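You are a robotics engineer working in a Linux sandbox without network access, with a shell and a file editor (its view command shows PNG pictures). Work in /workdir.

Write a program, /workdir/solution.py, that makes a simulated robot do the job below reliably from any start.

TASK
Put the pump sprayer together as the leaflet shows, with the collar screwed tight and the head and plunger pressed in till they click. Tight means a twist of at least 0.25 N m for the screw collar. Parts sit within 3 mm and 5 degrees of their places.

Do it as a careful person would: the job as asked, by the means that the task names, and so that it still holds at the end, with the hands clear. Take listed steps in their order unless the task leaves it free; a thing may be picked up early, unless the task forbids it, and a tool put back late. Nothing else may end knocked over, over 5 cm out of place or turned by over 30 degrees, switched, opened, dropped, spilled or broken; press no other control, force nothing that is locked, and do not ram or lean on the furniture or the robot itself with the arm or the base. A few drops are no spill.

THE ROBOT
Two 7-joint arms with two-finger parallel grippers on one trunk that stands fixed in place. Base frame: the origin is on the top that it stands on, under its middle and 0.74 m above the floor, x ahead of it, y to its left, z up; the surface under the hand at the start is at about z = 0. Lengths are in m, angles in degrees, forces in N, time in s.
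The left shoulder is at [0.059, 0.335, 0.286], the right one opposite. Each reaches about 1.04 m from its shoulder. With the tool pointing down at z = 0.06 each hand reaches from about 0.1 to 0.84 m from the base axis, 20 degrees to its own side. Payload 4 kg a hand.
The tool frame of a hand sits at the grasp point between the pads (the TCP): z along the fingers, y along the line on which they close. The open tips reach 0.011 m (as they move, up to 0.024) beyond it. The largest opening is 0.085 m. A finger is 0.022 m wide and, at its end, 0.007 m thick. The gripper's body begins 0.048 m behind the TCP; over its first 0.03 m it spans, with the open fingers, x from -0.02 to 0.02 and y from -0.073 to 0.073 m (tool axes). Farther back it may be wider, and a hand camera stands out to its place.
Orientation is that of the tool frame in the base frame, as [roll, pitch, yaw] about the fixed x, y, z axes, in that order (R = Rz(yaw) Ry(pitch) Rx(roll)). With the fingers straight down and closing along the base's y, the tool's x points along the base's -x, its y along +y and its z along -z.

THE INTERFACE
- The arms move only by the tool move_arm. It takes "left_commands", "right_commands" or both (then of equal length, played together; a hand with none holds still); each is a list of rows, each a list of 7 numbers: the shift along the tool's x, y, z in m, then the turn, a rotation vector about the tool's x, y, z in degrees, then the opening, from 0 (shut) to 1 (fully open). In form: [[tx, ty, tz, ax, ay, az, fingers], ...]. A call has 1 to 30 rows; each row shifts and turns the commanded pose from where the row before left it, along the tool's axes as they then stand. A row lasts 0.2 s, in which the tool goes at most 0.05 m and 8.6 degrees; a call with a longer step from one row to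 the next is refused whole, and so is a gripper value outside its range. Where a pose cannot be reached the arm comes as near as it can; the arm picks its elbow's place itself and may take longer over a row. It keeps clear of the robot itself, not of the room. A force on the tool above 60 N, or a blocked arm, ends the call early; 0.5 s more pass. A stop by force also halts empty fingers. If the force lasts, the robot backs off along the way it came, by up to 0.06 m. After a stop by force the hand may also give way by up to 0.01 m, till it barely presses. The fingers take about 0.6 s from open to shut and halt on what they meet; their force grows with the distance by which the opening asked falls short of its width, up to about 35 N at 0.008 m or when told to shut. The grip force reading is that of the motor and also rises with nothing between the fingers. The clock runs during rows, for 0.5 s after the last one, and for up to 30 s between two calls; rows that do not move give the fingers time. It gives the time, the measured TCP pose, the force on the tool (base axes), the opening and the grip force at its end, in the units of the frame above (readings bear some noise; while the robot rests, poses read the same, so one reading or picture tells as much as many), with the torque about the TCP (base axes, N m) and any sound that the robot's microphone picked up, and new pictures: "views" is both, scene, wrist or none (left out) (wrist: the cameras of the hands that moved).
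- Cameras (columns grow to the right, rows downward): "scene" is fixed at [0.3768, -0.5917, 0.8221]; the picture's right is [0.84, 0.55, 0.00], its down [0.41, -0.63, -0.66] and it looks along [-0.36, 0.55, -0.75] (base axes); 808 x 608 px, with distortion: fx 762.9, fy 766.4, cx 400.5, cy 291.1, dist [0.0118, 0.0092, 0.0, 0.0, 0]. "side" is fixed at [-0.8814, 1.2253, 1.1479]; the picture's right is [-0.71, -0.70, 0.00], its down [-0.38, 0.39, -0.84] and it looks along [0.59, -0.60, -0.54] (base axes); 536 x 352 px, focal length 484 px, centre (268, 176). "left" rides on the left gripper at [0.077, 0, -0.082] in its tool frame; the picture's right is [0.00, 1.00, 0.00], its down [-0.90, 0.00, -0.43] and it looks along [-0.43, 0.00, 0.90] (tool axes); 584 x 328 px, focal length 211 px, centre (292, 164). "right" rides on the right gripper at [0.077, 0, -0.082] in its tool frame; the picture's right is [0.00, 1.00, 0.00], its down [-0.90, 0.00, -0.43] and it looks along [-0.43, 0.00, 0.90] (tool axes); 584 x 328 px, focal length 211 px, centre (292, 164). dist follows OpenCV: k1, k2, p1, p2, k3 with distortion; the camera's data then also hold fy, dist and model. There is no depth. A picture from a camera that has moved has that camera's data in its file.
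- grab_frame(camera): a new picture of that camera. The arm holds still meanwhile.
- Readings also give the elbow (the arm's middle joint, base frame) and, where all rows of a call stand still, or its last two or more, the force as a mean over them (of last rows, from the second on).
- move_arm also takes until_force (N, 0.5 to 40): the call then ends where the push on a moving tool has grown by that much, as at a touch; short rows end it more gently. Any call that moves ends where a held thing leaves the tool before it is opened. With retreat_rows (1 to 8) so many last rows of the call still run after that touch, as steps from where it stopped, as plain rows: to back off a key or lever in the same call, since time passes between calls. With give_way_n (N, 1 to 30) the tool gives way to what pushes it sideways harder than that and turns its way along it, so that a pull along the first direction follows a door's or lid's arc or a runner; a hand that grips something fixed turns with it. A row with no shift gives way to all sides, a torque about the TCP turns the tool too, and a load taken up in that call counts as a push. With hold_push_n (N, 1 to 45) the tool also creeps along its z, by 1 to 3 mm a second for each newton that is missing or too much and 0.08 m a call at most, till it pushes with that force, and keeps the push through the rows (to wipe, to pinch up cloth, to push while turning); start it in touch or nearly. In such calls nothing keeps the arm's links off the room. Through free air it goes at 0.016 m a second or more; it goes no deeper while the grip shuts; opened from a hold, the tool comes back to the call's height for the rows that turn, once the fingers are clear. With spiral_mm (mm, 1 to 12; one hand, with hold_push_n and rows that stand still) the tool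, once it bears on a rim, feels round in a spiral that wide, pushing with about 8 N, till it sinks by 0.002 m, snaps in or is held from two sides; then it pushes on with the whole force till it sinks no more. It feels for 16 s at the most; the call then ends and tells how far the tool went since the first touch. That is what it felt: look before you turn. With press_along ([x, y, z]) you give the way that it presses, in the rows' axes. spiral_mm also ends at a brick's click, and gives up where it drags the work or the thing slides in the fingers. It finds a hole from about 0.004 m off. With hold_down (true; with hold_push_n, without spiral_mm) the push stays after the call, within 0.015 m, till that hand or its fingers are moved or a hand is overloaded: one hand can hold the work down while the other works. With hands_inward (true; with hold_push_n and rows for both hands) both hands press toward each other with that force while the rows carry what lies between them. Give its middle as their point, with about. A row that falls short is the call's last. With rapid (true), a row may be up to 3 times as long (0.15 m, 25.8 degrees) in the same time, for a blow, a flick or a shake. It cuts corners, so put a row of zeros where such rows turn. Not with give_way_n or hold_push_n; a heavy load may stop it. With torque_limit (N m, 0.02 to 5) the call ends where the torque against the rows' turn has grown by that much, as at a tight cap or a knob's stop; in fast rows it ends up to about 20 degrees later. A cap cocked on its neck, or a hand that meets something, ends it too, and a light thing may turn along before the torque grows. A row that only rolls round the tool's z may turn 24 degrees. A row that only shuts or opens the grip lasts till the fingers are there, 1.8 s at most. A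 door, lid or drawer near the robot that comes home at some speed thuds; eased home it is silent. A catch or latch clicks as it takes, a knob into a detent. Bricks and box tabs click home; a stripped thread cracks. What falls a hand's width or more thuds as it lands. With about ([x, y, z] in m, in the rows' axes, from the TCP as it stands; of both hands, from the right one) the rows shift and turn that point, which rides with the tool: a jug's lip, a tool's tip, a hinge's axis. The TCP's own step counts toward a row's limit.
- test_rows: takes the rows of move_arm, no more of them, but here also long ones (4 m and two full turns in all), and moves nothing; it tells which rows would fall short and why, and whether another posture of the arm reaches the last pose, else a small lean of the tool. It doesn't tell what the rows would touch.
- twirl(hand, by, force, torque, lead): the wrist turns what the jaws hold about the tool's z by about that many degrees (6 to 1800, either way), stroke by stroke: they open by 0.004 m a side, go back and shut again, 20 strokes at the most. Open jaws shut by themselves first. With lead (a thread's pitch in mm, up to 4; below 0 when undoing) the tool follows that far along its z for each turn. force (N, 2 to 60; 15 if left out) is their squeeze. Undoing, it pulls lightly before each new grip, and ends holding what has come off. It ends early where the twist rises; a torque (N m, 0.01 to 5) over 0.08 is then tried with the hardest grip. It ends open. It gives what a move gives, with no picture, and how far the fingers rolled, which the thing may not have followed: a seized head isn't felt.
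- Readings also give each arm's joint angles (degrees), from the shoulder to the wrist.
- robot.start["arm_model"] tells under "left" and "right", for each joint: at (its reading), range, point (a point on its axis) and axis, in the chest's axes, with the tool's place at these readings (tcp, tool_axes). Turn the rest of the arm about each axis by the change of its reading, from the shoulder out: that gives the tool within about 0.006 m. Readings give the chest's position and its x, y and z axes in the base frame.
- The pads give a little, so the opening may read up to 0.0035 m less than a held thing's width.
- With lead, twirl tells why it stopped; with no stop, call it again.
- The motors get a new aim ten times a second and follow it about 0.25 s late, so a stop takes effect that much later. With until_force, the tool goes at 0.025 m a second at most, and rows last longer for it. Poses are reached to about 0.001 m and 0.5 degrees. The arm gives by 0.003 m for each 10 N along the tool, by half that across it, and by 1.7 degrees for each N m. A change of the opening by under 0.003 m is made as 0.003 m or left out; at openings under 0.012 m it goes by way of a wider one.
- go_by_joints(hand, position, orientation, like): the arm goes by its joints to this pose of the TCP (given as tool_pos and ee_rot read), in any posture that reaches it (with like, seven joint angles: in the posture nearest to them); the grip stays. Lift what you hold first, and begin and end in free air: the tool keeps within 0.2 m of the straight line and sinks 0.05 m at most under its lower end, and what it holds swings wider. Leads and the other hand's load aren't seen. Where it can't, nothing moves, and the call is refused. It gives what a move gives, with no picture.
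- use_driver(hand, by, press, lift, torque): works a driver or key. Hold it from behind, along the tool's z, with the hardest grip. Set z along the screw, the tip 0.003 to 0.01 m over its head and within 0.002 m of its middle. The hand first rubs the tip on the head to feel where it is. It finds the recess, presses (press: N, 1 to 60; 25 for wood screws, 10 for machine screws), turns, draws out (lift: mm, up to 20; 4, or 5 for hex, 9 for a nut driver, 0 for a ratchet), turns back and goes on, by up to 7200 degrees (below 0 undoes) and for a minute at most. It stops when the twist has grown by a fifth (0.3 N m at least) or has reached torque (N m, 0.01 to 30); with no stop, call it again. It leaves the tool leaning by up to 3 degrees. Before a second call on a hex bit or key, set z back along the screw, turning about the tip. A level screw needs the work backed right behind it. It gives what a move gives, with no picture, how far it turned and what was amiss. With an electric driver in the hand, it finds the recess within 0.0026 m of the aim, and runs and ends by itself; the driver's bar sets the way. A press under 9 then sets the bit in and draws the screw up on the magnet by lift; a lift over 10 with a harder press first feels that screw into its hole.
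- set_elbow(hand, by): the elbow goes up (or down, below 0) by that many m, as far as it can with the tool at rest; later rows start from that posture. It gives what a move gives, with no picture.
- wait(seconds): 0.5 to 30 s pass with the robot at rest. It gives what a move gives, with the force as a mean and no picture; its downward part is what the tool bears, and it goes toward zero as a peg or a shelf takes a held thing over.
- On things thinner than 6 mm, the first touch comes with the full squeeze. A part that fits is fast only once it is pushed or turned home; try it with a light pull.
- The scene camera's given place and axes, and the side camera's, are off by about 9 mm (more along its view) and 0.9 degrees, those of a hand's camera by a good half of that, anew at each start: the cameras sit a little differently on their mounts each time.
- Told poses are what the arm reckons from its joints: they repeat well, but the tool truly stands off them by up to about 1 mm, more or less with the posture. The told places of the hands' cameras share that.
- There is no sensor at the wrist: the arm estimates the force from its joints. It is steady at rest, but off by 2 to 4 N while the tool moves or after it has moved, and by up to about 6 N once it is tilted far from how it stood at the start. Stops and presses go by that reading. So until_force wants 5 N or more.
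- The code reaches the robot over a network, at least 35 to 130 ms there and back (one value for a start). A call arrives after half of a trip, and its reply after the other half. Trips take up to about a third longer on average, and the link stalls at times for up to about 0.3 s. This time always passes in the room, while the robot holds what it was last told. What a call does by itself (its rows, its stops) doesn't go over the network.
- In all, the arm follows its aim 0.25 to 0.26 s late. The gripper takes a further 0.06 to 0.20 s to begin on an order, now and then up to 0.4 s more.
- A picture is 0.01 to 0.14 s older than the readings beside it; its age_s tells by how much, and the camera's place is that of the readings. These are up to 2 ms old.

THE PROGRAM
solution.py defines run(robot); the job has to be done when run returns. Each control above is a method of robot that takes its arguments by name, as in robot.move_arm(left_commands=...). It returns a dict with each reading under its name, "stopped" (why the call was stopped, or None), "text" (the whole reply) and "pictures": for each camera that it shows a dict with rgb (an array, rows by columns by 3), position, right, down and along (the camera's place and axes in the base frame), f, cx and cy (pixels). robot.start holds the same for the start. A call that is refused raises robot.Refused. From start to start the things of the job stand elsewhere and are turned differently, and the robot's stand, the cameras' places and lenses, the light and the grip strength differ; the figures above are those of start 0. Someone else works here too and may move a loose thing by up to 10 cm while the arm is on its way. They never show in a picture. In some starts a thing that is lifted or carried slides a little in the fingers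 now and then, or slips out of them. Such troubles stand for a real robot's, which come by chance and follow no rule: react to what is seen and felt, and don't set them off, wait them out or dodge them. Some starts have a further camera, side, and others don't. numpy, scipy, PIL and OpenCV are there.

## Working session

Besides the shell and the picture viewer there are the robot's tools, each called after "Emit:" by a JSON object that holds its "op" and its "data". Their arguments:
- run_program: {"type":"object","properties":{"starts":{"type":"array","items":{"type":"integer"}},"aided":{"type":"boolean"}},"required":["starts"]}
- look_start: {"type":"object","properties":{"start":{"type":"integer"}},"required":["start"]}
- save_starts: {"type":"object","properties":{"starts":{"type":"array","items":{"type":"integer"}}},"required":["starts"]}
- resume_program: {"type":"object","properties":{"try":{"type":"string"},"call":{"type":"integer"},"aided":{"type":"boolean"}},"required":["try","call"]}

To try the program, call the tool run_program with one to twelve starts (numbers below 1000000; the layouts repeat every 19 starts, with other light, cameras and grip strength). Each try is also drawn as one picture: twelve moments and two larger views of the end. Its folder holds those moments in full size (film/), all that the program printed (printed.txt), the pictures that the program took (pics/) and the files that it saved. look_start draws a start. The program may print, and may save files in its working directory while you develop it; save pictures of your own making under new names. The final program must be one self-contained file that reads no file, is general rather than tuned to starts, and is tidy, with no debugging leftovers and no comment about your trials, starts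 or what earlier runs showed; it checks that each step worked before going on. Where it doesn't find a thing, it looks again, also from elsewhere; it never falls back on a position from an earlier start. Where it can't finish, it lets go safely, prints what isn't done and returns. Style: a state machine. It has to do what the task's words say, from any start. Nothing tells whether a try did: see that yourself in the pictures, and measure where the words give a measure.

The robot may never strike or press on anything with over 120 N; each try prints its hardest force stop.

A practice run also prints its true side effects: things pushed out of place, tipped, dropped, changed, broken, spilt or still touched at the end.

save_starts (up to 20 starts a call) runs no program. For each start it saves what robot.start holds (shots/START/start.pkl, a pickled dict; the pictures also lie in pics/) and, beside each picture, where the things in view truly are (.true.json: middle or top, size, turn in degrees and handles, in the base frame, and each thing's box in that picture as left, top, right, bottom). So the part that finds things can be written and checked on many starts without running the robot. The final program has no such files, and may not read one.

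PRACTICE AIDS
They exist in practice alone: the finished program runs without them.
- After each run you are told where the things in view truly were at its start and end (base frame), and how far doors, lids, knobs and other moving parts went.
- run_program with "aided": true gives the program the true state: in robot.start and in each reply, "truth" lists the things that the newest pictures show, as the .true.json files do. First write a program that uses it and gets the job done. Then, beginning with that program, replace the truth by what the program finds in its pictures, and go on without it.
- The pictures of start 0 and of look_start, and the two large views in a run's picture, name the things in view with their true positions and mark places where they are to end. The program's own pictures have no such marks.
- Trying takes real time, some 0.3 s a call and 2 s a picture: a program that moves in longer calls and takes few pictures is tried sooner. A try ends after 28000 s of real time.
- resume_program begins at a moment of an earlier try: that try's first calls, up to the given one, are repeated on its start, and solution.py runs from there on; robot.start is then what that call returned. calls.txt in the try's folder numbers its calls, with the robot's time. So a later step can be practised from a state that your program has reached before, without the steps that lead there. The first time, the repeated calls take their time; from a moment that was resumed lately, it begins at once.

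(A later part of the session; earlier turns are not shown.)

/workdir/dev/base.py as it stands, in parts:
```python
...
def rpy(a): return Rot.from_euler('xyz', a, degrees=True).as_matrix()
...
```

View /workdir/v/m.png

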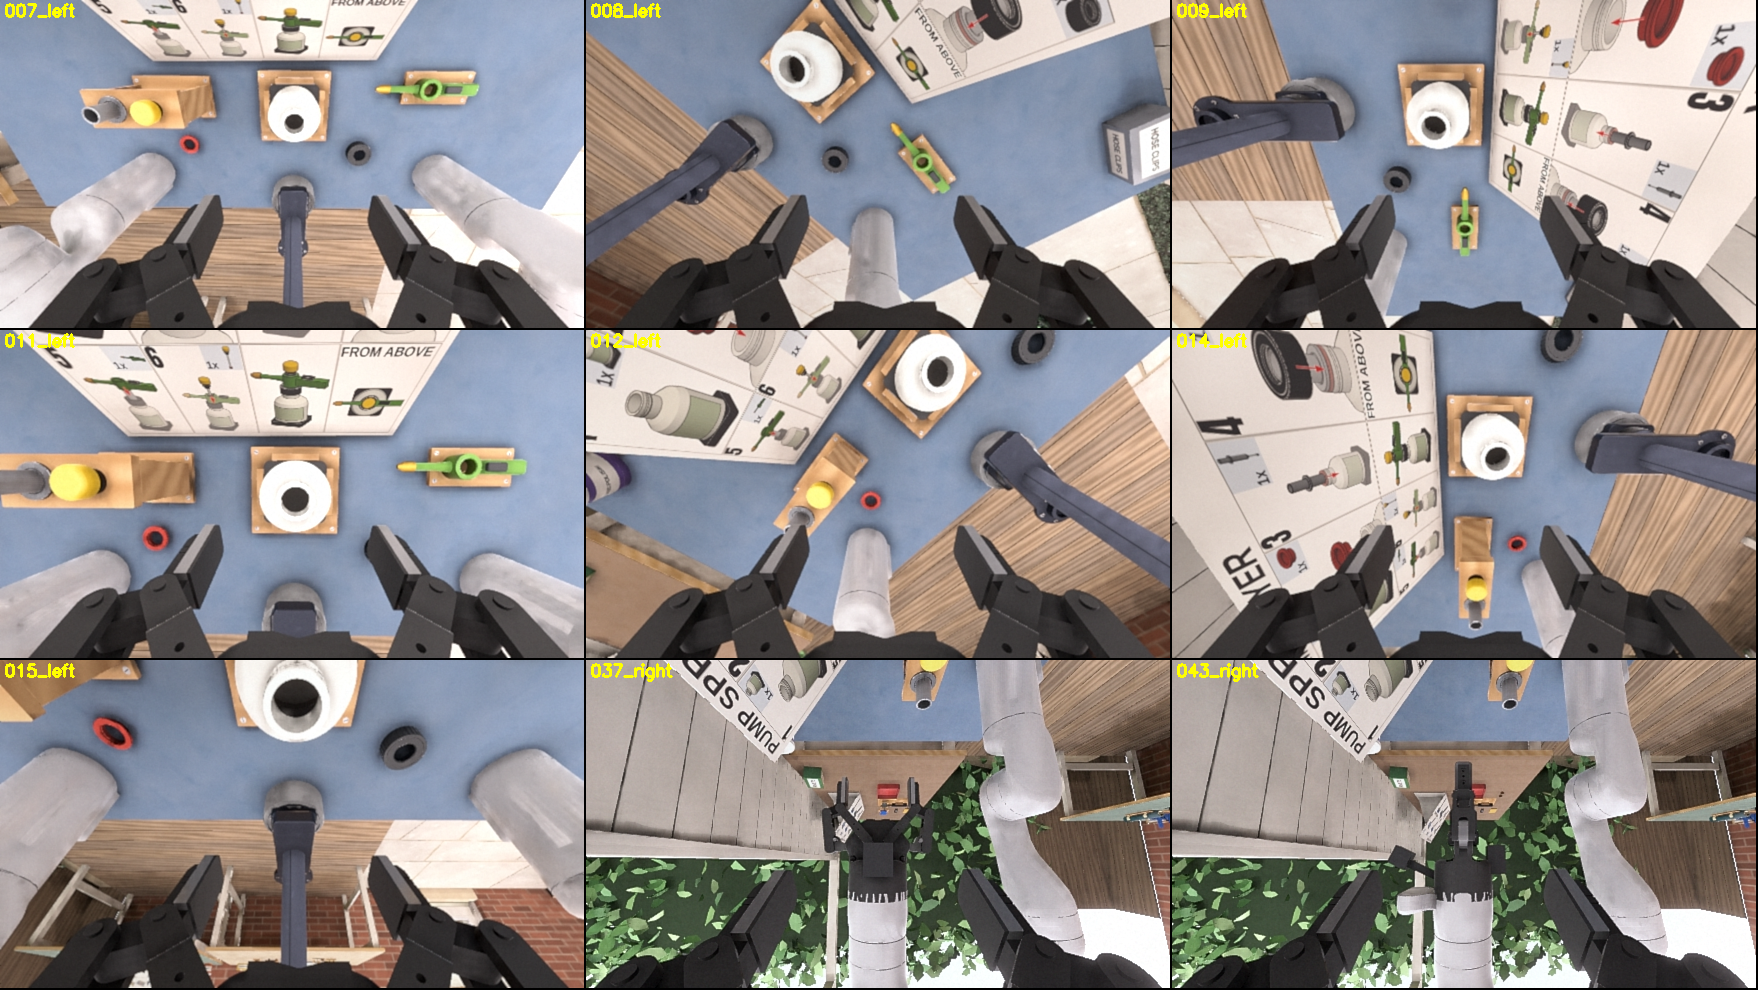

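```bash
cd /workdir; cat > dev/cal1.py <<'E'
exec(open('/workdir/dev/base.py').read())
from scipy.optimize import least_squares
np.set_printoptions(precision=4,suppress=True,linewidth=200)
CP=np.array([0.0771,0,-0.0817]); a=math.asin(0.4295)
CR=np.array([[0,1,0],[-math.cos(a),0,-math.sin(a)],[-math.sin(a),0,math.cos(a)]]).T
def shots(run,h,tag=None):
    st,log=pickle.load(open(f'/workdir/runs/{run}/log.pkl','rb'))
    out=[]
    for t,n,kw,r in log:
        if h in r.get('pictures',{}) and (tag is None or t==tag):
            p=r['pictures'][h]; Rc=np.array([p['right'],p['down'],p['along']]).T
            u,_,v=np.linalg.svd(Rc);Rc=u@v
            out.append(dict(tag=t,rgb=p['rgb'],p=np.array(r[h+'_tool_pos']),R=rpy(r[h+'_ee_rot']),pc=np.array(p['position']),Rc=Rc,f=p['f'],w=r[h+'_gripper_width'],r=r))
    return out
def cam(s,x,mode=0):
    dR=Rot.from_rotvec(x[3:6]).as_matrix()
    if mode==0: return s['p']+s['R']@(CP+x[:3]), s['R']@CR@dR
    return s['pc']+s['Rc']@CR.T@x[:3], s['Rc']@dR
def feats(s):
    g=cv2.cvtColor(s['rgb'],cv2.COLOR_RGB2GRAY)
    g=cv2.resize(g,None,fx=2,fy=2,interpolation=cv2.INTER_CUBIC)
    k,d=cv2.SIFT_create(contrastThreshold=0.02,enable_precise_upscale=True).detectAndCompute(g,None)
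    uv=(np.array([q.pt for q in k])+0.5)/2-0.5
    d=np.sqrt(d/d.sum(1,keepdims=True))
    return uv,d
def calib(S,mode=0,c0=(291.5,163.5),freef=False,verbose=True):
    F=[s.get('F') or s.setdefault('F',feats(s)) for s in S]
    M=[]
    for i in range(len(S)):
        for j in range(i):
            D=F[i][1]@F[j][1].T; b=D.argmax(1); srt=np.sort(D,1)
            ok=(np.sqrt(np.maximum(2-2*srt[:,-1],0))<0.8*np.sqrt(2-2*srt[:,-2]))&(D.argmax(0)[b]==np.arange(len(b)))
            ua,ub=F[i][0][ok],F[j][0][b[ok]]
            mv=np.linalg.norm(ua-ub,axis=1)>3
            M+= [(i,j,*p,*q) for p,q in zip(ua[mv],ub[mv])]
    M=np.array(M);I=M[:,0].astype(int);J=M[:,1].astype(int)
    def geo(x):
        C=[cam(s,x,mode) for s in S];P=np.array([c[0] for c in C]);R=np.array([c[1] for c in C]);f=S[0]['f']*(1+(x[6] if len(x)>6 else 0))
        def ray(u,K):
            r=np.c_[(u-c0)/f,np.ones(len(u))];return np.einsum('nij,nj->ni',R[K],r)
        a,b=ray(M[:,2:4],I),ray(M[:,4:6],J);t=P[J]-P[I]
        n=np.cross(a,b);e=(n*t).sum(1)
        ga=np.einsum('nji,nj->ni',R[I],np.cross(b,t))[:,:2];gb=np.einsum('nji,nj->ni',R[J],np.cross(t,a))[:,:2]
        nn=(n*n).sum(1);la=(np.cross(t,b)*n).sum(1)/nn;lb=(np.cross(t,a)*n).sum(1)/nn
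        return e*f/np.sqrt((ga**2).sum(1)+(gb**2).sum(1)),la,lb,P[I]+a*la[:,None]
    x=np.zeros(7 if freef else 6)
    for th,sc in((15,3),(4,1),(1.2,0.3),(1.0,0.3)):
        e,la,lb,X=geo(x);ok=(abs(e)<th)&(la>0.05)&(lb>0.05)&(la<2)
        r=least_squares(lambda x:np.r_[geo(x)[0][ok],x[:3]/0.004*sc,x[3:]/0.01*sc],x,loss='cauchy',f_scale=sc,x_scale=0.001);x=r.x
    e=geo(x)[0][ok];sd=np.sqrt(np.diag(np.linalg.inv(r.jac.T@r.jac)))*e.std()
    if verbose:print(len(M),ok.sum(),'rms %.2f'%e.std(),'t',(x[:3]*1e3).round(2),'r',np.degrees(x[3:6]).round(3),x[6:],'sd',(sd[:3]*1e3).round(2),np.degrees(sd[3:6]).round(3))
    return x,X[ok]
if __name__=='__main__':
  for run in('009_start10','009_start5','009_start14'):
    for h in('left','right'):
        S=shots(run,h,'cal');print(run,h)
        calib(S,0);calib(S,1);calib(S,0,freef=True);calib([S[i] for i in(0,2,3,5)],0);calib([S[i] for i in(1,3,4,6)],0)
E
time python3 dev/cal1.py
```

```text
009_start10 left
2036 431 rms 0.38 t [-2.6   2.96 -3.64] r [0.595 0.104 0.067] [] sd [0.24 0.14 0.46] [0.03  0.029 0.058]
2036 438 rms 0.39 t [-2.29  2.75 -3.96] r [ 0.642  0.217 -0.087] [] sd [0.23 0.15 0.43] [0.031 0.029 0.056]
2036 434 rms 0.38 t [-2.14  2.95 -4.52] r [0.581 0.109 0.06 ] [0.0025] sd [0.31 0.15 0.6 ] [0.03  0.03  0.059]
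708 217 rms 0.33 t [-2.46  3.   -4.16] r [0.599 0.105 0.051] [] sd [0.42 0.3  1.04] [0.037 0.085 0.174]
471 77 rms 0.40 t [-1.84  2.93 -2.72] r [ 0.607  0.314 -0.318] [] sd [0.78 0.42 0.7 ] [0.117 0.073 0.136]
009_start10 right
2270 531 rms 0.37 t [ 3.17  6.36 -5.45] r [-0.716 -0.557 -0.183] [] sd [0.24 0.14 0.43] [0.031 0.024 0.045]
2270 531 rms 0.36 t [ 3.42  6.19 -4.82] r [-0.678 -0.492 -0.331] [] sd [0.22 0.12 0.35] [0.028 0.021 0.04 ]
2270 530 rms 0.36 t [ 3.32  6.36 -5.72] r [-0.719 -0.556 -0.186] [0.0008] sd [0.3  0.14 0.55] [0.03  0.024 0.045]
769 277 rms 0.33 t [ 2.64  6.08 -4.58] r [-0.691 -0.501 -0.275] [] sd [0.38 0.31 0.77] [0.041 0.076 0.15 ]
530 81 rms 0.42 t [ 2.73  6.39 -4.77] r [-0.626 -0.443 -0.354] [] sd [0.97 0.47 0.56] [0.143 0.067 0.105]
009_start5 left
2786 912 rms 0.36 t [-5.29 -1.92  7.04] r [ 0.102 -0.607  0.546] [] sd [0.15 0.12 0.26] [0.024 0.024 0.038]
2786 917 rms 0.37 t [-5.08 -1.97  5.22] r [ 0.172 -0.638  0.591] [] sd [0.16 0.12 0.27] [0.025 0.024 0.038]
2786 912 rms 0.36 t [-5.01 -1.9   6.4 ] r [ 0.092 -0.608  0.54 ] [0.0016] sd [0.22 0.13 0.44] [0.025 0.025 0.038]
1081 539 rms 0.35 t [-6.18  0.84  8.07] r [ 0.191 -1.056  0.613] [] sd [0.31 0.19 0.67] [0.039 0.056 0.105]
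553 124 rms 0.41 t [-5.87 -1.4   6.79] r [ 0.19  -0.614  0.505] [] sd [0.77 0.34 0.53] [0.118 0.079 0.151]
009_start5 right
2783 1071 rms 0.35 t [1.43 4.31 0.05] r [0.443 0.467 0.048] [] sd [0.15 0.14 0.24] [0.024 0.024 0.031]
2783 1066 rms 0.34 t [ 1.61  4.26 -0.48] r [0.476 0.406 0.109] [] sd [0.14 0.13 0.24] [0.023 0.023 0.03 ]
2783 1072 rms 0.35 t [ 1.55  4.31 -0.23] r [0.441 0.467 0.047] [0.001] sd [0.2  0.14 0.4 ] [0.024 0.024 0.032]
1148 669 rms 0.32 t [ 1.55  2.59 -0.77] r [ 0.463  0.765 -0.1  ] [] sd [0.29 0.18 0.59] [0.035 0.047 0.086]
522 96 rms 0.40 t [0.72 4.82 0.53] r [ 0.549  0.48  -0.093] [] sd [0.68 0.4  0.71] [0.143 0.074 0.145]
009_start14 left
2821 1346 rms 0.34 t [-1.23 -2.21 -6.63] r [-0.203  0.009 -0.309] [] sd [0.1  0.09 0.2 ] [0.018 0.021 0.033]
2821 1341 rms 0.35 t [-1.07 -2.28 -6.37] r [-0.148  0.051 -0.335] [] sd [0.1  0.1  0.22] [0.018 0.022 0.035]
2821 1346 rms 0.34 t [-1.22 -2.21 -6.67] r [-0.202  0.009 -0.309] [0.0002] sd [0.12 0.09 0.35] [0.021 0.021 0.033]
1302 850 rms 0.31 t [-1.68 -1.58 -4.95] r [-0.195 -0.189  0.081] [] sd [0.22 0.15 0.4 ] [0.03  0.037 0.062]
479 109 rms 0.35 t [-3.34 -1.95 -6.65] r [-0.106 -0.133 -0.165] [] sd [0.61 0.31 0.54] [0.111 0.08  0.137]
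009_start14 right
3337 1454 rms 0.32 t [-3.23  0.58  5.26] r [0.461 0.006 0.24 ] [] sd [0.11 0.07 0.16] [0.02  0.016 0.025]
3337 1453 rms 0.34 t [-3.05  0.61  4.78] r [0.506 0.024 0.294] [] sd [0.11 0.08 0.19] [0.021 0.019 0.031]
3337 1456 rms 0.33 t [-3.33  0.59  5.57] r [0.457 0.003 0.244] [-0.0013] sd [0.13 0.07 0.29] [0.02  0.016 0.026]
1511 953 rms 0.30 t [-2.97  0.73  5.26] r [ 0.415 -0.043  0.342] [] sd [0.2  0.11 0.32] [0.028 0.03  0.054]
582 116 rms 0.40 t [-5.67  1.21  4.95] r [0.596 0.042 0.121] [] sd [0.92 0.38 0.5 ] [0.135 0.088 0.166]
real	1m46.874s
user	1m50.475s
sys	0m14.119s
```

```bash
cd /workdir; python3 - <<'E'
import cv2,numpy as np
fs=['runs/009_start14/pics/007_left.png','runs/004_start10/pics/006_right.png','shots/0/pics/000_left.png']
out=[]
for f in fs:
    im=cv2.imread(f)[170:328,100:484].astype(float)/255
    im=(im**0.6*255).astype(np.uint8)
    out.append(cv2.resize(im,None,fx=4,fy=4,interpolation=cv2.INTER_CUBIC))
cv2.imwrite('v/m.png',np.vstack(out))
E
```

```text
(no output)
```

View /workdir/v/m.png

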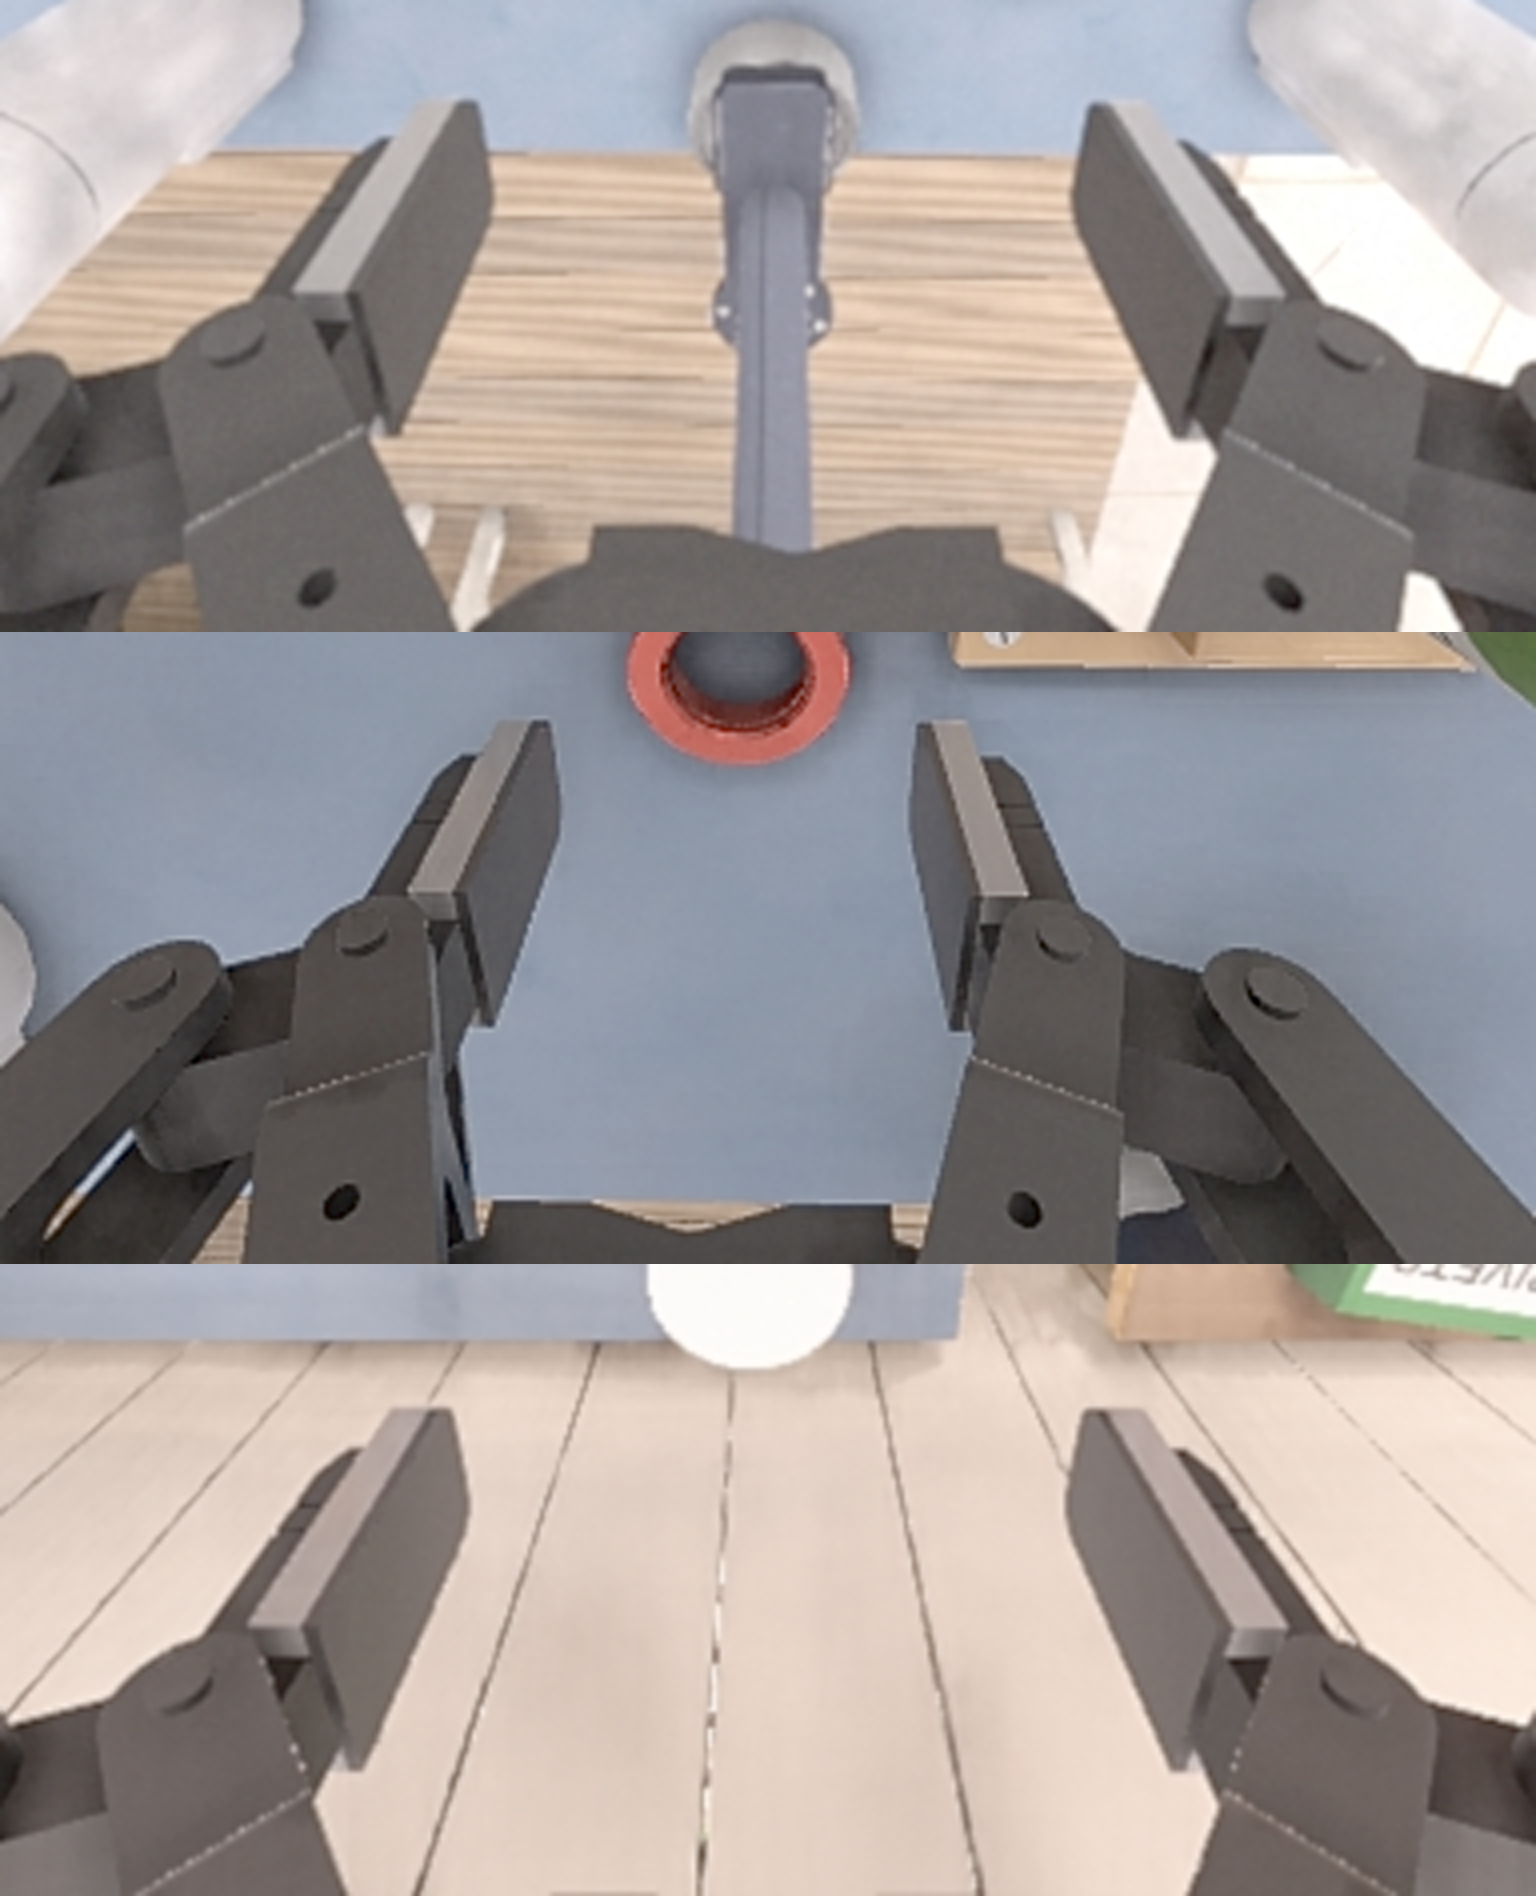

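```bash
cd /workdir && ls . dev runs && cat dev/base.py dev/kin.py
```

```text
.:
dev
pics
rect_leaf.py
runs
shots
solution.py
start0
v

dev:
base.py
cal1.py
e1.py
e2.py
e3.py
e4.py
e5.py
e6.py
kin.py
mont.py
t1.py

runs:
002_start1
003_start10
004_start10
005_start10
006_start10
007_start10
008_start10
009_start10
009_start14
009_start5
import math, pickle, time
import numpy as np, cv2
from scipy.spatial.transform import Rotation as Rot

def rpy(a): return Rot.from_euler('xyz', a, degrees=True).as_matrix()
def rz(d): return Rot.from_euler('z', d, degrees=True).as_matrix()
DOWN = np.diag([-1., 1., -1.])
def down(yaw=0., pitch=0., roll=0.):
    return rz(yaw) @ DOWN @ Rot.from_euler('yx', [pitch, roll], degrees=True).as_matrix()

class Dev:
    def __init__(s, robot):
        s.r = robot; s.last = robot.start; s.grip = {'left': 1., 'right': 1.}; s.log = []
    def pose(s, h):
        return np.array(s.last[h + '_tool_pos']), rpy(s.last[h + '_ee_rot'])
    def rows(s, h, p, R, g=None, step=0.04, turn=8., n=None):
        p0, R0 = s.pose(h); g = s.grip[h] if g is None else g
        p = np.array(p, float)
        rv = Rot.from_matrix(R0.T @ R).as_rotvec()
        n = n or max(1, math.ceil(np.linalg.norm(p - p0) / step), math.ceil(np.degrees(np.linalg.norm(rv)) / turn))
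        out = []; Rc = R0; dR = Rot.from_rotvec(rv / n).as_matrix()
        for i in range(n):
            out.append([*map(float, Rc.T @ (p - p0) / n), *map(float, np.degrees(rv / n)), float(g)]); Rc = Rc @ dR
        return out
    def call(s, name, tag='', **kw):
        r = getattr(s.r, name)(**kw)
        if 'left_tool_pos' in r: s.last = r
        s.log.append((tag, name, kw, r))
        return r
    def show(s, h, tag=''):
        r = s.last
        print(f"{tag:14s} t={r['time']} {h} p={r[h+'_tool_pos']} r={r[h+'_ee_rot']} F={r[h+'_force']} T={r[h+'_wrist_torque']} w={r[h+'_gripper_width']} gf={r[h+'_grip_force']} q={r[h+'_joint angles']} stop={r['stopped']}", {k: v for k, v in r.items() if not k.startswith(('left_', 'right_', 'chest', 'pictures', 'text', 'time', 'stopped', 'truth')) and 'allow' not in k} or "")
    def go(s, h, p, R=None, g=None, step=0.04, turn=8., tag='', still=0, **kw):
        R = s.pose(h)[1] if R is None else R
        rows = s.rows(h, p, R, g, step, turn)
        if g is not None: s.grip[h] = g
        rows += [[0, 0, 0, 0, 0, 0, s.grip[h]]] * still
        while rows:
            k = dict(kw)
            if len(rows) > 30: k.pop('views', None)
            r = s.call('move_arm', tag, **{h + '_commands': rows[:30]}, **k); rows = rows[30:]
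            if r['stopped']: break
        s.show(h, tag)
        if any('out of reach' in k for k in r): raise RuntimeError('short')
        return r
    def jaw(s, h, g, tag='jaw', n=1, **kw):
        s.grip[h] = g
        r = s.call('move_arm', tag, **{h + '_commands': [[0, 0, 0, 0, 0, 0, g]] * n}, **kw); s.show(h, tag); return r
    def truth(s, name):
        for r in [l[3] for l in s.log[::-1]] + [s.r.start]:
            for t in r.get('truth') or []:
                if t['name'] == name: return t
    def save(s, fn='log.pkl'):
        pickle.dump((s.r.start, s.log), open(fn, 'wb'))
    def exact(s, h, p, R=None, tag='', **kw):
        R = s.pose(h)[1] if R is None else R
        s.go(h, p, R, still=2, tag=tag + '.', **{k: v for k, v in kw.items() if k != 'views'})
        return s.go(h, p, R, still=1, tag=tag, **{k: v for k, v in kw.items() if k == 'views'})
    def joints(s, h, p, R, q3=0., tag='J'):
        k = Kin(s.r.start['arm_model'][h], np.array(s.r.start['chest position']))
        sg = 1 if h == 'right' else -1
        az = math.atan2(p[1] - k.pt[0][1], p[0] - k.pt[0][0])
        q = k.ik(np.array(p), R, np.array([sg * az, 0.4, 0, 1.6, 0, 1.1, 0]), np.radians(q3))
        print('like', None if q is None else np.degrees(q).round(1))
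        try:
            r = s.call('go_by_joints', tag, hand=h, position=[float(x) for x in p], orientation=[float(x) for x in Rot.from_matrix(R).as_euler('xyz', degrees=True)], like=[float(x) for x in np.degrees(q)])
            s.show(h, tag)
        except s.r.Refused as e:
            print('refused', e)
    def test(s, h, p, R, **kw):
        rows = s.rows(h, p, R, n=1)
        r = s.r.test_rows(**{h + '_commands': rows}); print('TEST', p, {k: v for k, v in r.items() if k != 'text'})
class Kin:
    """Forward and inverse kinematics of one arm, from the robot's own description."""
    def __init__(s, model, chest):
        s.at = np.radians(model['at']); s.lim = np.radians(model['range'])
        s.pt = np.array(model['point']) + chest
        s.ax = np.array(model['axis']); s.ax /= np.linalg.norm(s.ax, axis=1)[:, None]
        s.tcp = np.array(model['tcp']) + chest
        u, _, v = np.linalg.svd(np.array(model['tool_axes']).T); s.R0 = u @ v
        s.K = np.array([[[0, -a[2], a[1]], [a[2], 0, -a[0]], [-a[1], a[0], 0]] for a in s.ax])
        s.KK = s.K @ s.K
    def fk(s, q):
        d = q - s.at
        E = np.eye(3) + np.sin(d)[:, None, None] * s.K + (1 - np.cos(d))[:, None, None] * s.KK
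        R = np.eye(3); t = np.zeros(3); P = np.empty((7, 3)); A = np.empty((7, 3))
        for i in range(7):
            P[i] = R @ s.pt[i] + t; A[i] = R @ s.ax[i]
            R = R @ E[i]; t = P[i] - R @ s.pt[i]
        return R @ s.tcp + t, R @ s.R0, P, A
    def ik(s, p, R, q, q3=0., n=60):
        q = np.array(q, float)
        for _ in range(n):
            pc, Rc, P, A = s.fk(q)
            e = np.r_[p - pc, Rot.from_matrix(R @ Rc.T).as_rotvec() * 0.3, (q3 - q[2]) * 0.1]
            if np.abs(e).max() < 1e-4: break
            J = np.vstack([np.cross(A, pc - P).T, A.T * 0.3, np.eye(7)[2] * 0.1])
            dq = np.linalg.solve(J.T @ J + 1e-5 * np.eye(7), J.T @ e)
            q += dq * min(1, 0.3 / np.abs(dq).max())
        else: return None
        return (q + np.pi) % (2 * np.pi) - np.pi
```

```bash
cd /workdir && cat dev/cal1.py dev/e6.py; cat shots/10/pics/000_scene.true.json | head -80
```

```text
exec(open('/workdir/dev/base.py').read())
from scipy.optimize import least_squares
np.set_printoptions(precision=4,suppress=True,linewidth=200)
CP=np.array([0.0771,0,-0.0817]); a=math.asin(0.4295)
CR=np.array([[0,1,0],[-math.cos(a),0,-math.sin(a)],[-math.sin(a),0,math.cos(a)]]).T
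def shots(run,h,tag=None):
    st,log=pickle.load(open(f'/workdir/runs/{run}/log.pkl','rb'))
    out=[]
    for t,n,kw,r in log:
        if h in r.get('pictures',{}) and (tag is None or t==tag):
            p=r['pictures'][h]; Rc=np.array([p['right'],p['down'],p['along']]).T
            u,_,v=np.linalg.svd(Rc);Rc=u@v
            out.append(dict(tag=t,rgb=p['rgb'],p=np.array(r[h+'_tool_pos']),R=rpy(r[h+'_ee_rot']),pc=np.array(p['position']),Rc=Rc,f=p['f'],w=r[h+'_gripper_width'],r=r))
    return out
def cam(s,x,mode=0):
    dR=Rot.from_rotvec(x[3:6]).as_matrix()
    if mode==0: return s['p']+s['R']@(CP+x[:3]), s['R']@CR@dR
    return s['pc']+s['Rc']@CR.T@x[:3], s['Rc']@dR
def feats(s):
    g=cv2.cvtColor(s['rgb'],cv2.COLOR_RGB2GRAY)
    g=cv2.resize(g,None,fx=2,fy=2,interpolation=cv2.INTER_CUBIC)
    k,d=cv2.SIFT_create(contrastThreshold=0.02,enable_precise_upscale=True).detectAndCompute(g,None)
    uv=(np.array([q.pt for q in k])+0.5)/2-0.5
    d=np.sqrt(d/d.sum(1,keepdims=True))
    return uv,d
def calib(S,mode=0,c0=(291.5,163.5),freef=False,verbose=True):
    F=[s.get('F') or s.setdefault('F',feats(s)) for s in S]
    M=[]
    for i in range(len(S)):
        for j in range(i):
            D=F[i][1]@F[j][1].T; b=D.argmax(1); srt=np.sort(D,1)
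            ok=(np.sqrt(np.maximum(2-2*srt[:,-1],0))<0.8*np.sqrt(2-2*srt[:,-2]))&(D.argmax(0)[b]==np.arange(len(b)))
            ua,ub=F[i][0][ok],F[j][0][b[ok]]
            mv=np.linalg.norm(ua-ub,axis=1)>3
            M+= [(i,j,*p,*q) for p,q in zip(ua[mv],ub[mv])]
    M=np.array(M);I=M[:,0].astype(int);J=M[:,1].astype(int)
    def geo(x):
        C=[cam(s,x,mode) for s in S];P=np.array([c[0] for c in C]);R=np.array([c[1] for c in C]);f=S[0]['f']*(1+(x[6] if len(x)>6 else 0))
        def ray(u,K):
            r=np.c_[(u-c0)/f,np.ones(len(u))];return np.einsum('nij,nj->ni',R[K],r)
        a,b=ray(M[:,2:4],I),ray(M[:,4:6],J);t=P[J]-P[I]
        n=np.cross(a,b);e=(n*t).sum(1)
        ga=np.einsum('nji,nj->ni',R[I],np.cross(b,t))[:,:2];gb=np.einsum('nji,nj->ni',R[J],np.cross(t,a))[:,:2]
        nn=(n*n).sum(1);la=(np.cross(t,b)*n).sum(1)/nn;lb=(np.cross(t,a)*n).sum(1)/nn
        return e*f/np.sqrt((ga**2).sum(1)+(gb**2).sum(1)),la,lb,P[I]+a*la[:,None]
    x=np.zeros(7 if freef else 6)
    for th,sc in((15,3),(4,1),(1.2,0.3),(1.0,0.3)):
        e,la,lb,X=geo(x);ok=(abs(e)<th)&(la>0.05)&(lb>0.05)&(la<2)
        r=least_squares(lambda x:np.r_[geo(x)[0][ok],x[:3]/0.004*sc,x[3:]/0.01*sc],x,loss='cauchy',f_scale=sc,x_scale=0.001);x=r.x
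    e=geo(x)[0][ok];sd=np.sqrt(np.diag(np.linalg.inv(r.jac.T@r.jac)))*e.std()
    if verbose:print(len(M),ok.sum(),'rms %.2f'%e.std(),'t',(x[:3]*1e3).round(2),'r',np.degrees(x[3:6]).round(3),x[6:],'sd',(sd[:3]*1e3).round(2),np.degrees(sd[3:6]).round(3))
    return x,X[ok]
if __name__=='__main__':
  for run in('009_start10','009_start5','009_start14'):
    for h in('left','right'):
        S=shots(run,h,'cal');print(run,h)
        calib(S,0);calib(S,1);calib(S,0,freef=True);calib([S[i] for i in(0,2,3,5)],0);calib([S[i] for i in(1,3,4,6)],0)
def run(robot):
    d = Dev(robot)
    try:
        d.go('left', d.pose('left')[0] * [1, 1, 0] + [0, 0, 0.4]); d.go('right', d.pose('right')[0] * [1, 1, 0] + [0, 0, 0.4])
        for h, o, sg in (('left', 'right', 1), ('right', 'left', -1)):
            d.joints(o, [0.2, -sg * 0.85, 0.4], down(sg * 90), tag='park')
            y0 = 180 + 0 * sg
            d.joints(h, [0.22, 0.0, 0.36], down(y0))
            d.go(h, [0.22, 0.0, 0.36], down(y0), still=2, views='wrist', tag='cal')
            d.go(h, [0.25, -0.12, 0.32], down(y0 + 50), still=2, views='wrist', tag='cal')
            d.go(h, [0.25, 0.0, 0.30], down(y0 + 90), still=2, views='wrist', tag='cal')
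            d.go(h, [0.2, 0.0, 0.24], down(y0, 20), still=2, views='wrist', tag='cal')
            d.go(h, [0.2, 0.12, 0.32], down(y0 - 50), still=2, views='wrist', tag='cal')
            d.go(h, [0.25, 0.0, 0.30], down(y0 - 90), still=2, views='wrist', tag='cal')
            d.go(h, [0.16, 0.0, 0.22], down(y0, -25), still=2, views='wrist', tag='cal')
            d.go(h, [0.3, 0.0, 0.4], down(y0), tag='up')
        d.joints('left', [0.3, 0.27, 0.3], down(-90))
        d.joints('right', [0.3, 0.09, 0.42], down(90, -55))
        for yaw, g in ((-90, 1), (-90, 0.6), (-180, 0.6), (-135, 0.6)):
            d.go('left', [0.3, 0.27, 0.3], down(yaw), g=g, still=3)
            d.jaw('right', 1, views='wrist', tag='hand')
    finally:
        d.save()
{"time_s": 0.0, "things": [{"name": "neck seal", "centre": [0.139, 0.11, 0.006], "size": [0.041, 0.041, 0.012], "yaw": -58.0, "tilt": 0, "foot_top_z": [0.0, 0.012], "box": [373, 426, 400, 453]}, {"name": "pump barrel", "centre": [0.23, 0.27, 0.092], "size": [0.04, 0.04, 0.156], "yaw": -90.0, "tilt": 0, "foot_top_z": [0.014, 0.17], "box": [231, 410, 263, 448]}, {"name": "screw collar", "centre": [0.11, -0.227, 0.011], "size": [0.053, 0.053, 0.022], "yaw": -52.0, "tilt": 0, "foot_top_z": [0.0, 0.022], "box": [522, 301, 555, 333]}, {"name": "sprayer head", "centre": [0.25, -0.248, 0.025], "size": [0.188, 0.038, 0.031], "yaw": -90.0, "tilt": 0, "foot_top_z": [0.009, 0.04], "box": [446, 231, 518, 294]}, {"name": "pump plunger", "centre": [0.23, 0.21, 0.099], "size": [0.034, 0.034, 0.118], "yaw": -90.0, "tilt": 0, "foot_top_z": [0.04, 0.158], "box": [268, 382, 298, 442]}, {"name": "sprayer leaflet", "centre": [0.531, 0.068, 0.133], "size": [0.42, 0.193, 0.265], "yaw": -90.0, "tilt": 0, "foot_top_z": [0.0, 0.265], "box": [57, 94, 366, 382]},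 {"name": "sprayer bottle", "centre": [0.21, 0.0, 0.069], "size": [0.096, 0.096, 0.12], "yaw": -90.0, "tilt": 0, "foot_top_z": [0.009, 0.129], "box": [362, 309, 443, 401]}, {"name": "glass polish tub", "centre": [0.58, 0.52, 0.045], "size": [0.099, 0.099, 0.09], "yaw": -72.0, "tilt": 0, "foot_top_z": [0.0, 0.09], "box": [-24, 403, 7, 466]}]}
```

```bash
cd /workdir && ls v runs/009_start10/pics runs/008_start10/pics runs/004_start10/pics | head -150; cat dev/mont.py
```

```text
runs/004_start10/pics:
000_left.json
000_left.png
000_right.json
000_right.png
000_scene.json
000_scene.png
000_side.json
000_side.png
006_right.json
006_right.png
008_right.json
008_right.png
010_right.json
010_right.png
010_scene.json
010_scene.png
011_right.json
011_right.png
013_right.json
013_right.png
013_scene.json
013_scene.png
015_right.json
015_right.png
015_scene.json
015_scene.png
016_right.json
016_right.png
016_scene.json
016_scene.png
017_right.json
017_right.png
017_scene.json
017_scene.png
018_right.json
018_right.png
019_right.json
019_right.png
019_scene.json
019_scene.png
025_left.json
025_left.png
027_left.json
027_left.png
028_left.json
028_left.png
028_scene.json
028_scene.png
029_left.json
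029_left.png
029_scene.json
029_scene.png
031_left.json
031_left.png
031_scene.json
031_scene.png
032_left.json
032_left.png
032_scene.json
032_scene.png
033_left.json
033_left.png
033_scene.json
033_scene.png
034_left.json
034_left.png
034_scene.json
034_scene.png
035_left.json
035_left.png
036_left.json
036_left.png
036_scene.json
036_scene.png

runs/008_start10/pics:
070_left.json
070_left.png
070_scene.json
070_scene.png
075_left.json
075_left.png
076_left.json
076_left.png
077_left.json
077_left.png
077_scene.json
077_scene.png
079_left.json
079_left.png
080_left.json
080_left.png
080_scene.json
080_scene.png
081_left.json
081_left.png
083_left.json
083_left.png
083_scene.json
083_scene.png
084_left.json
084_left.png
084_scene.json
084_scene.png
085_left.json
085_left.png
086_left.json
086_left.png
087_left.json
087_left.png
088_left.json
088_left.png
089_left.json
089_left.png
089_scene.json
089_scene.png
093_left.json
093_left.png
095_left.json
095_left.png
096_left.json
096_left.png
096_scene.json
096_scene.png
097_left.json
097_left.png
097_scene.json
097_scene.png
099_left.json
099_left.png
099_scene.json
099_scene.png
100_left.json
100_left.png
100_scene.json
100_scene.png
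101_left.json
101_left.png
101_scene.json
101_scene.png
102_left.json
102_left.png
103_left.json
103_left.png
104_left.json
104_left.png
105_left.json
105_left.png
106_left.json
import sys,cv2,numpy as np,os
def mont(files,out,cols=3,scale=1.0):
    ims=[]
    for f in files:
        im=cv2.imread(f) if isinstance(f,str) else f
        im=cv2.resize(im,None,fx=scale,fy=scale,interpolation=cv2.INTER_CUBIC if scale>=1 else cv2.INTER_AREA)
        if isinstance(f,str): cv2.putText(im,os.path.basename(f)[:-4],(4,16),0,0.55,(0,255,255),2)
        ims.append(im)
    H=max(i.shape[0] for i in ims);W=max(i.shape[1] for i in ims)
    ims=[cv2.copyMakeBorder(i,0,H-i.shape[0]+2,0,W-i.shape[1]+2,0) for i in ims]
    while len(ims)%cols: ims.append(np.zeros_like(ims[0]))
    cv2.imwrite(out,np.vstack([np.hstack(ims[i:i+cols]) for i in range(0,len(ims),cols)]))
if __name__=='__main__':
    mont(sys.argv[4:],sys.argv[1],int(sys.argv[2]),float(sys.argv[3]))
```

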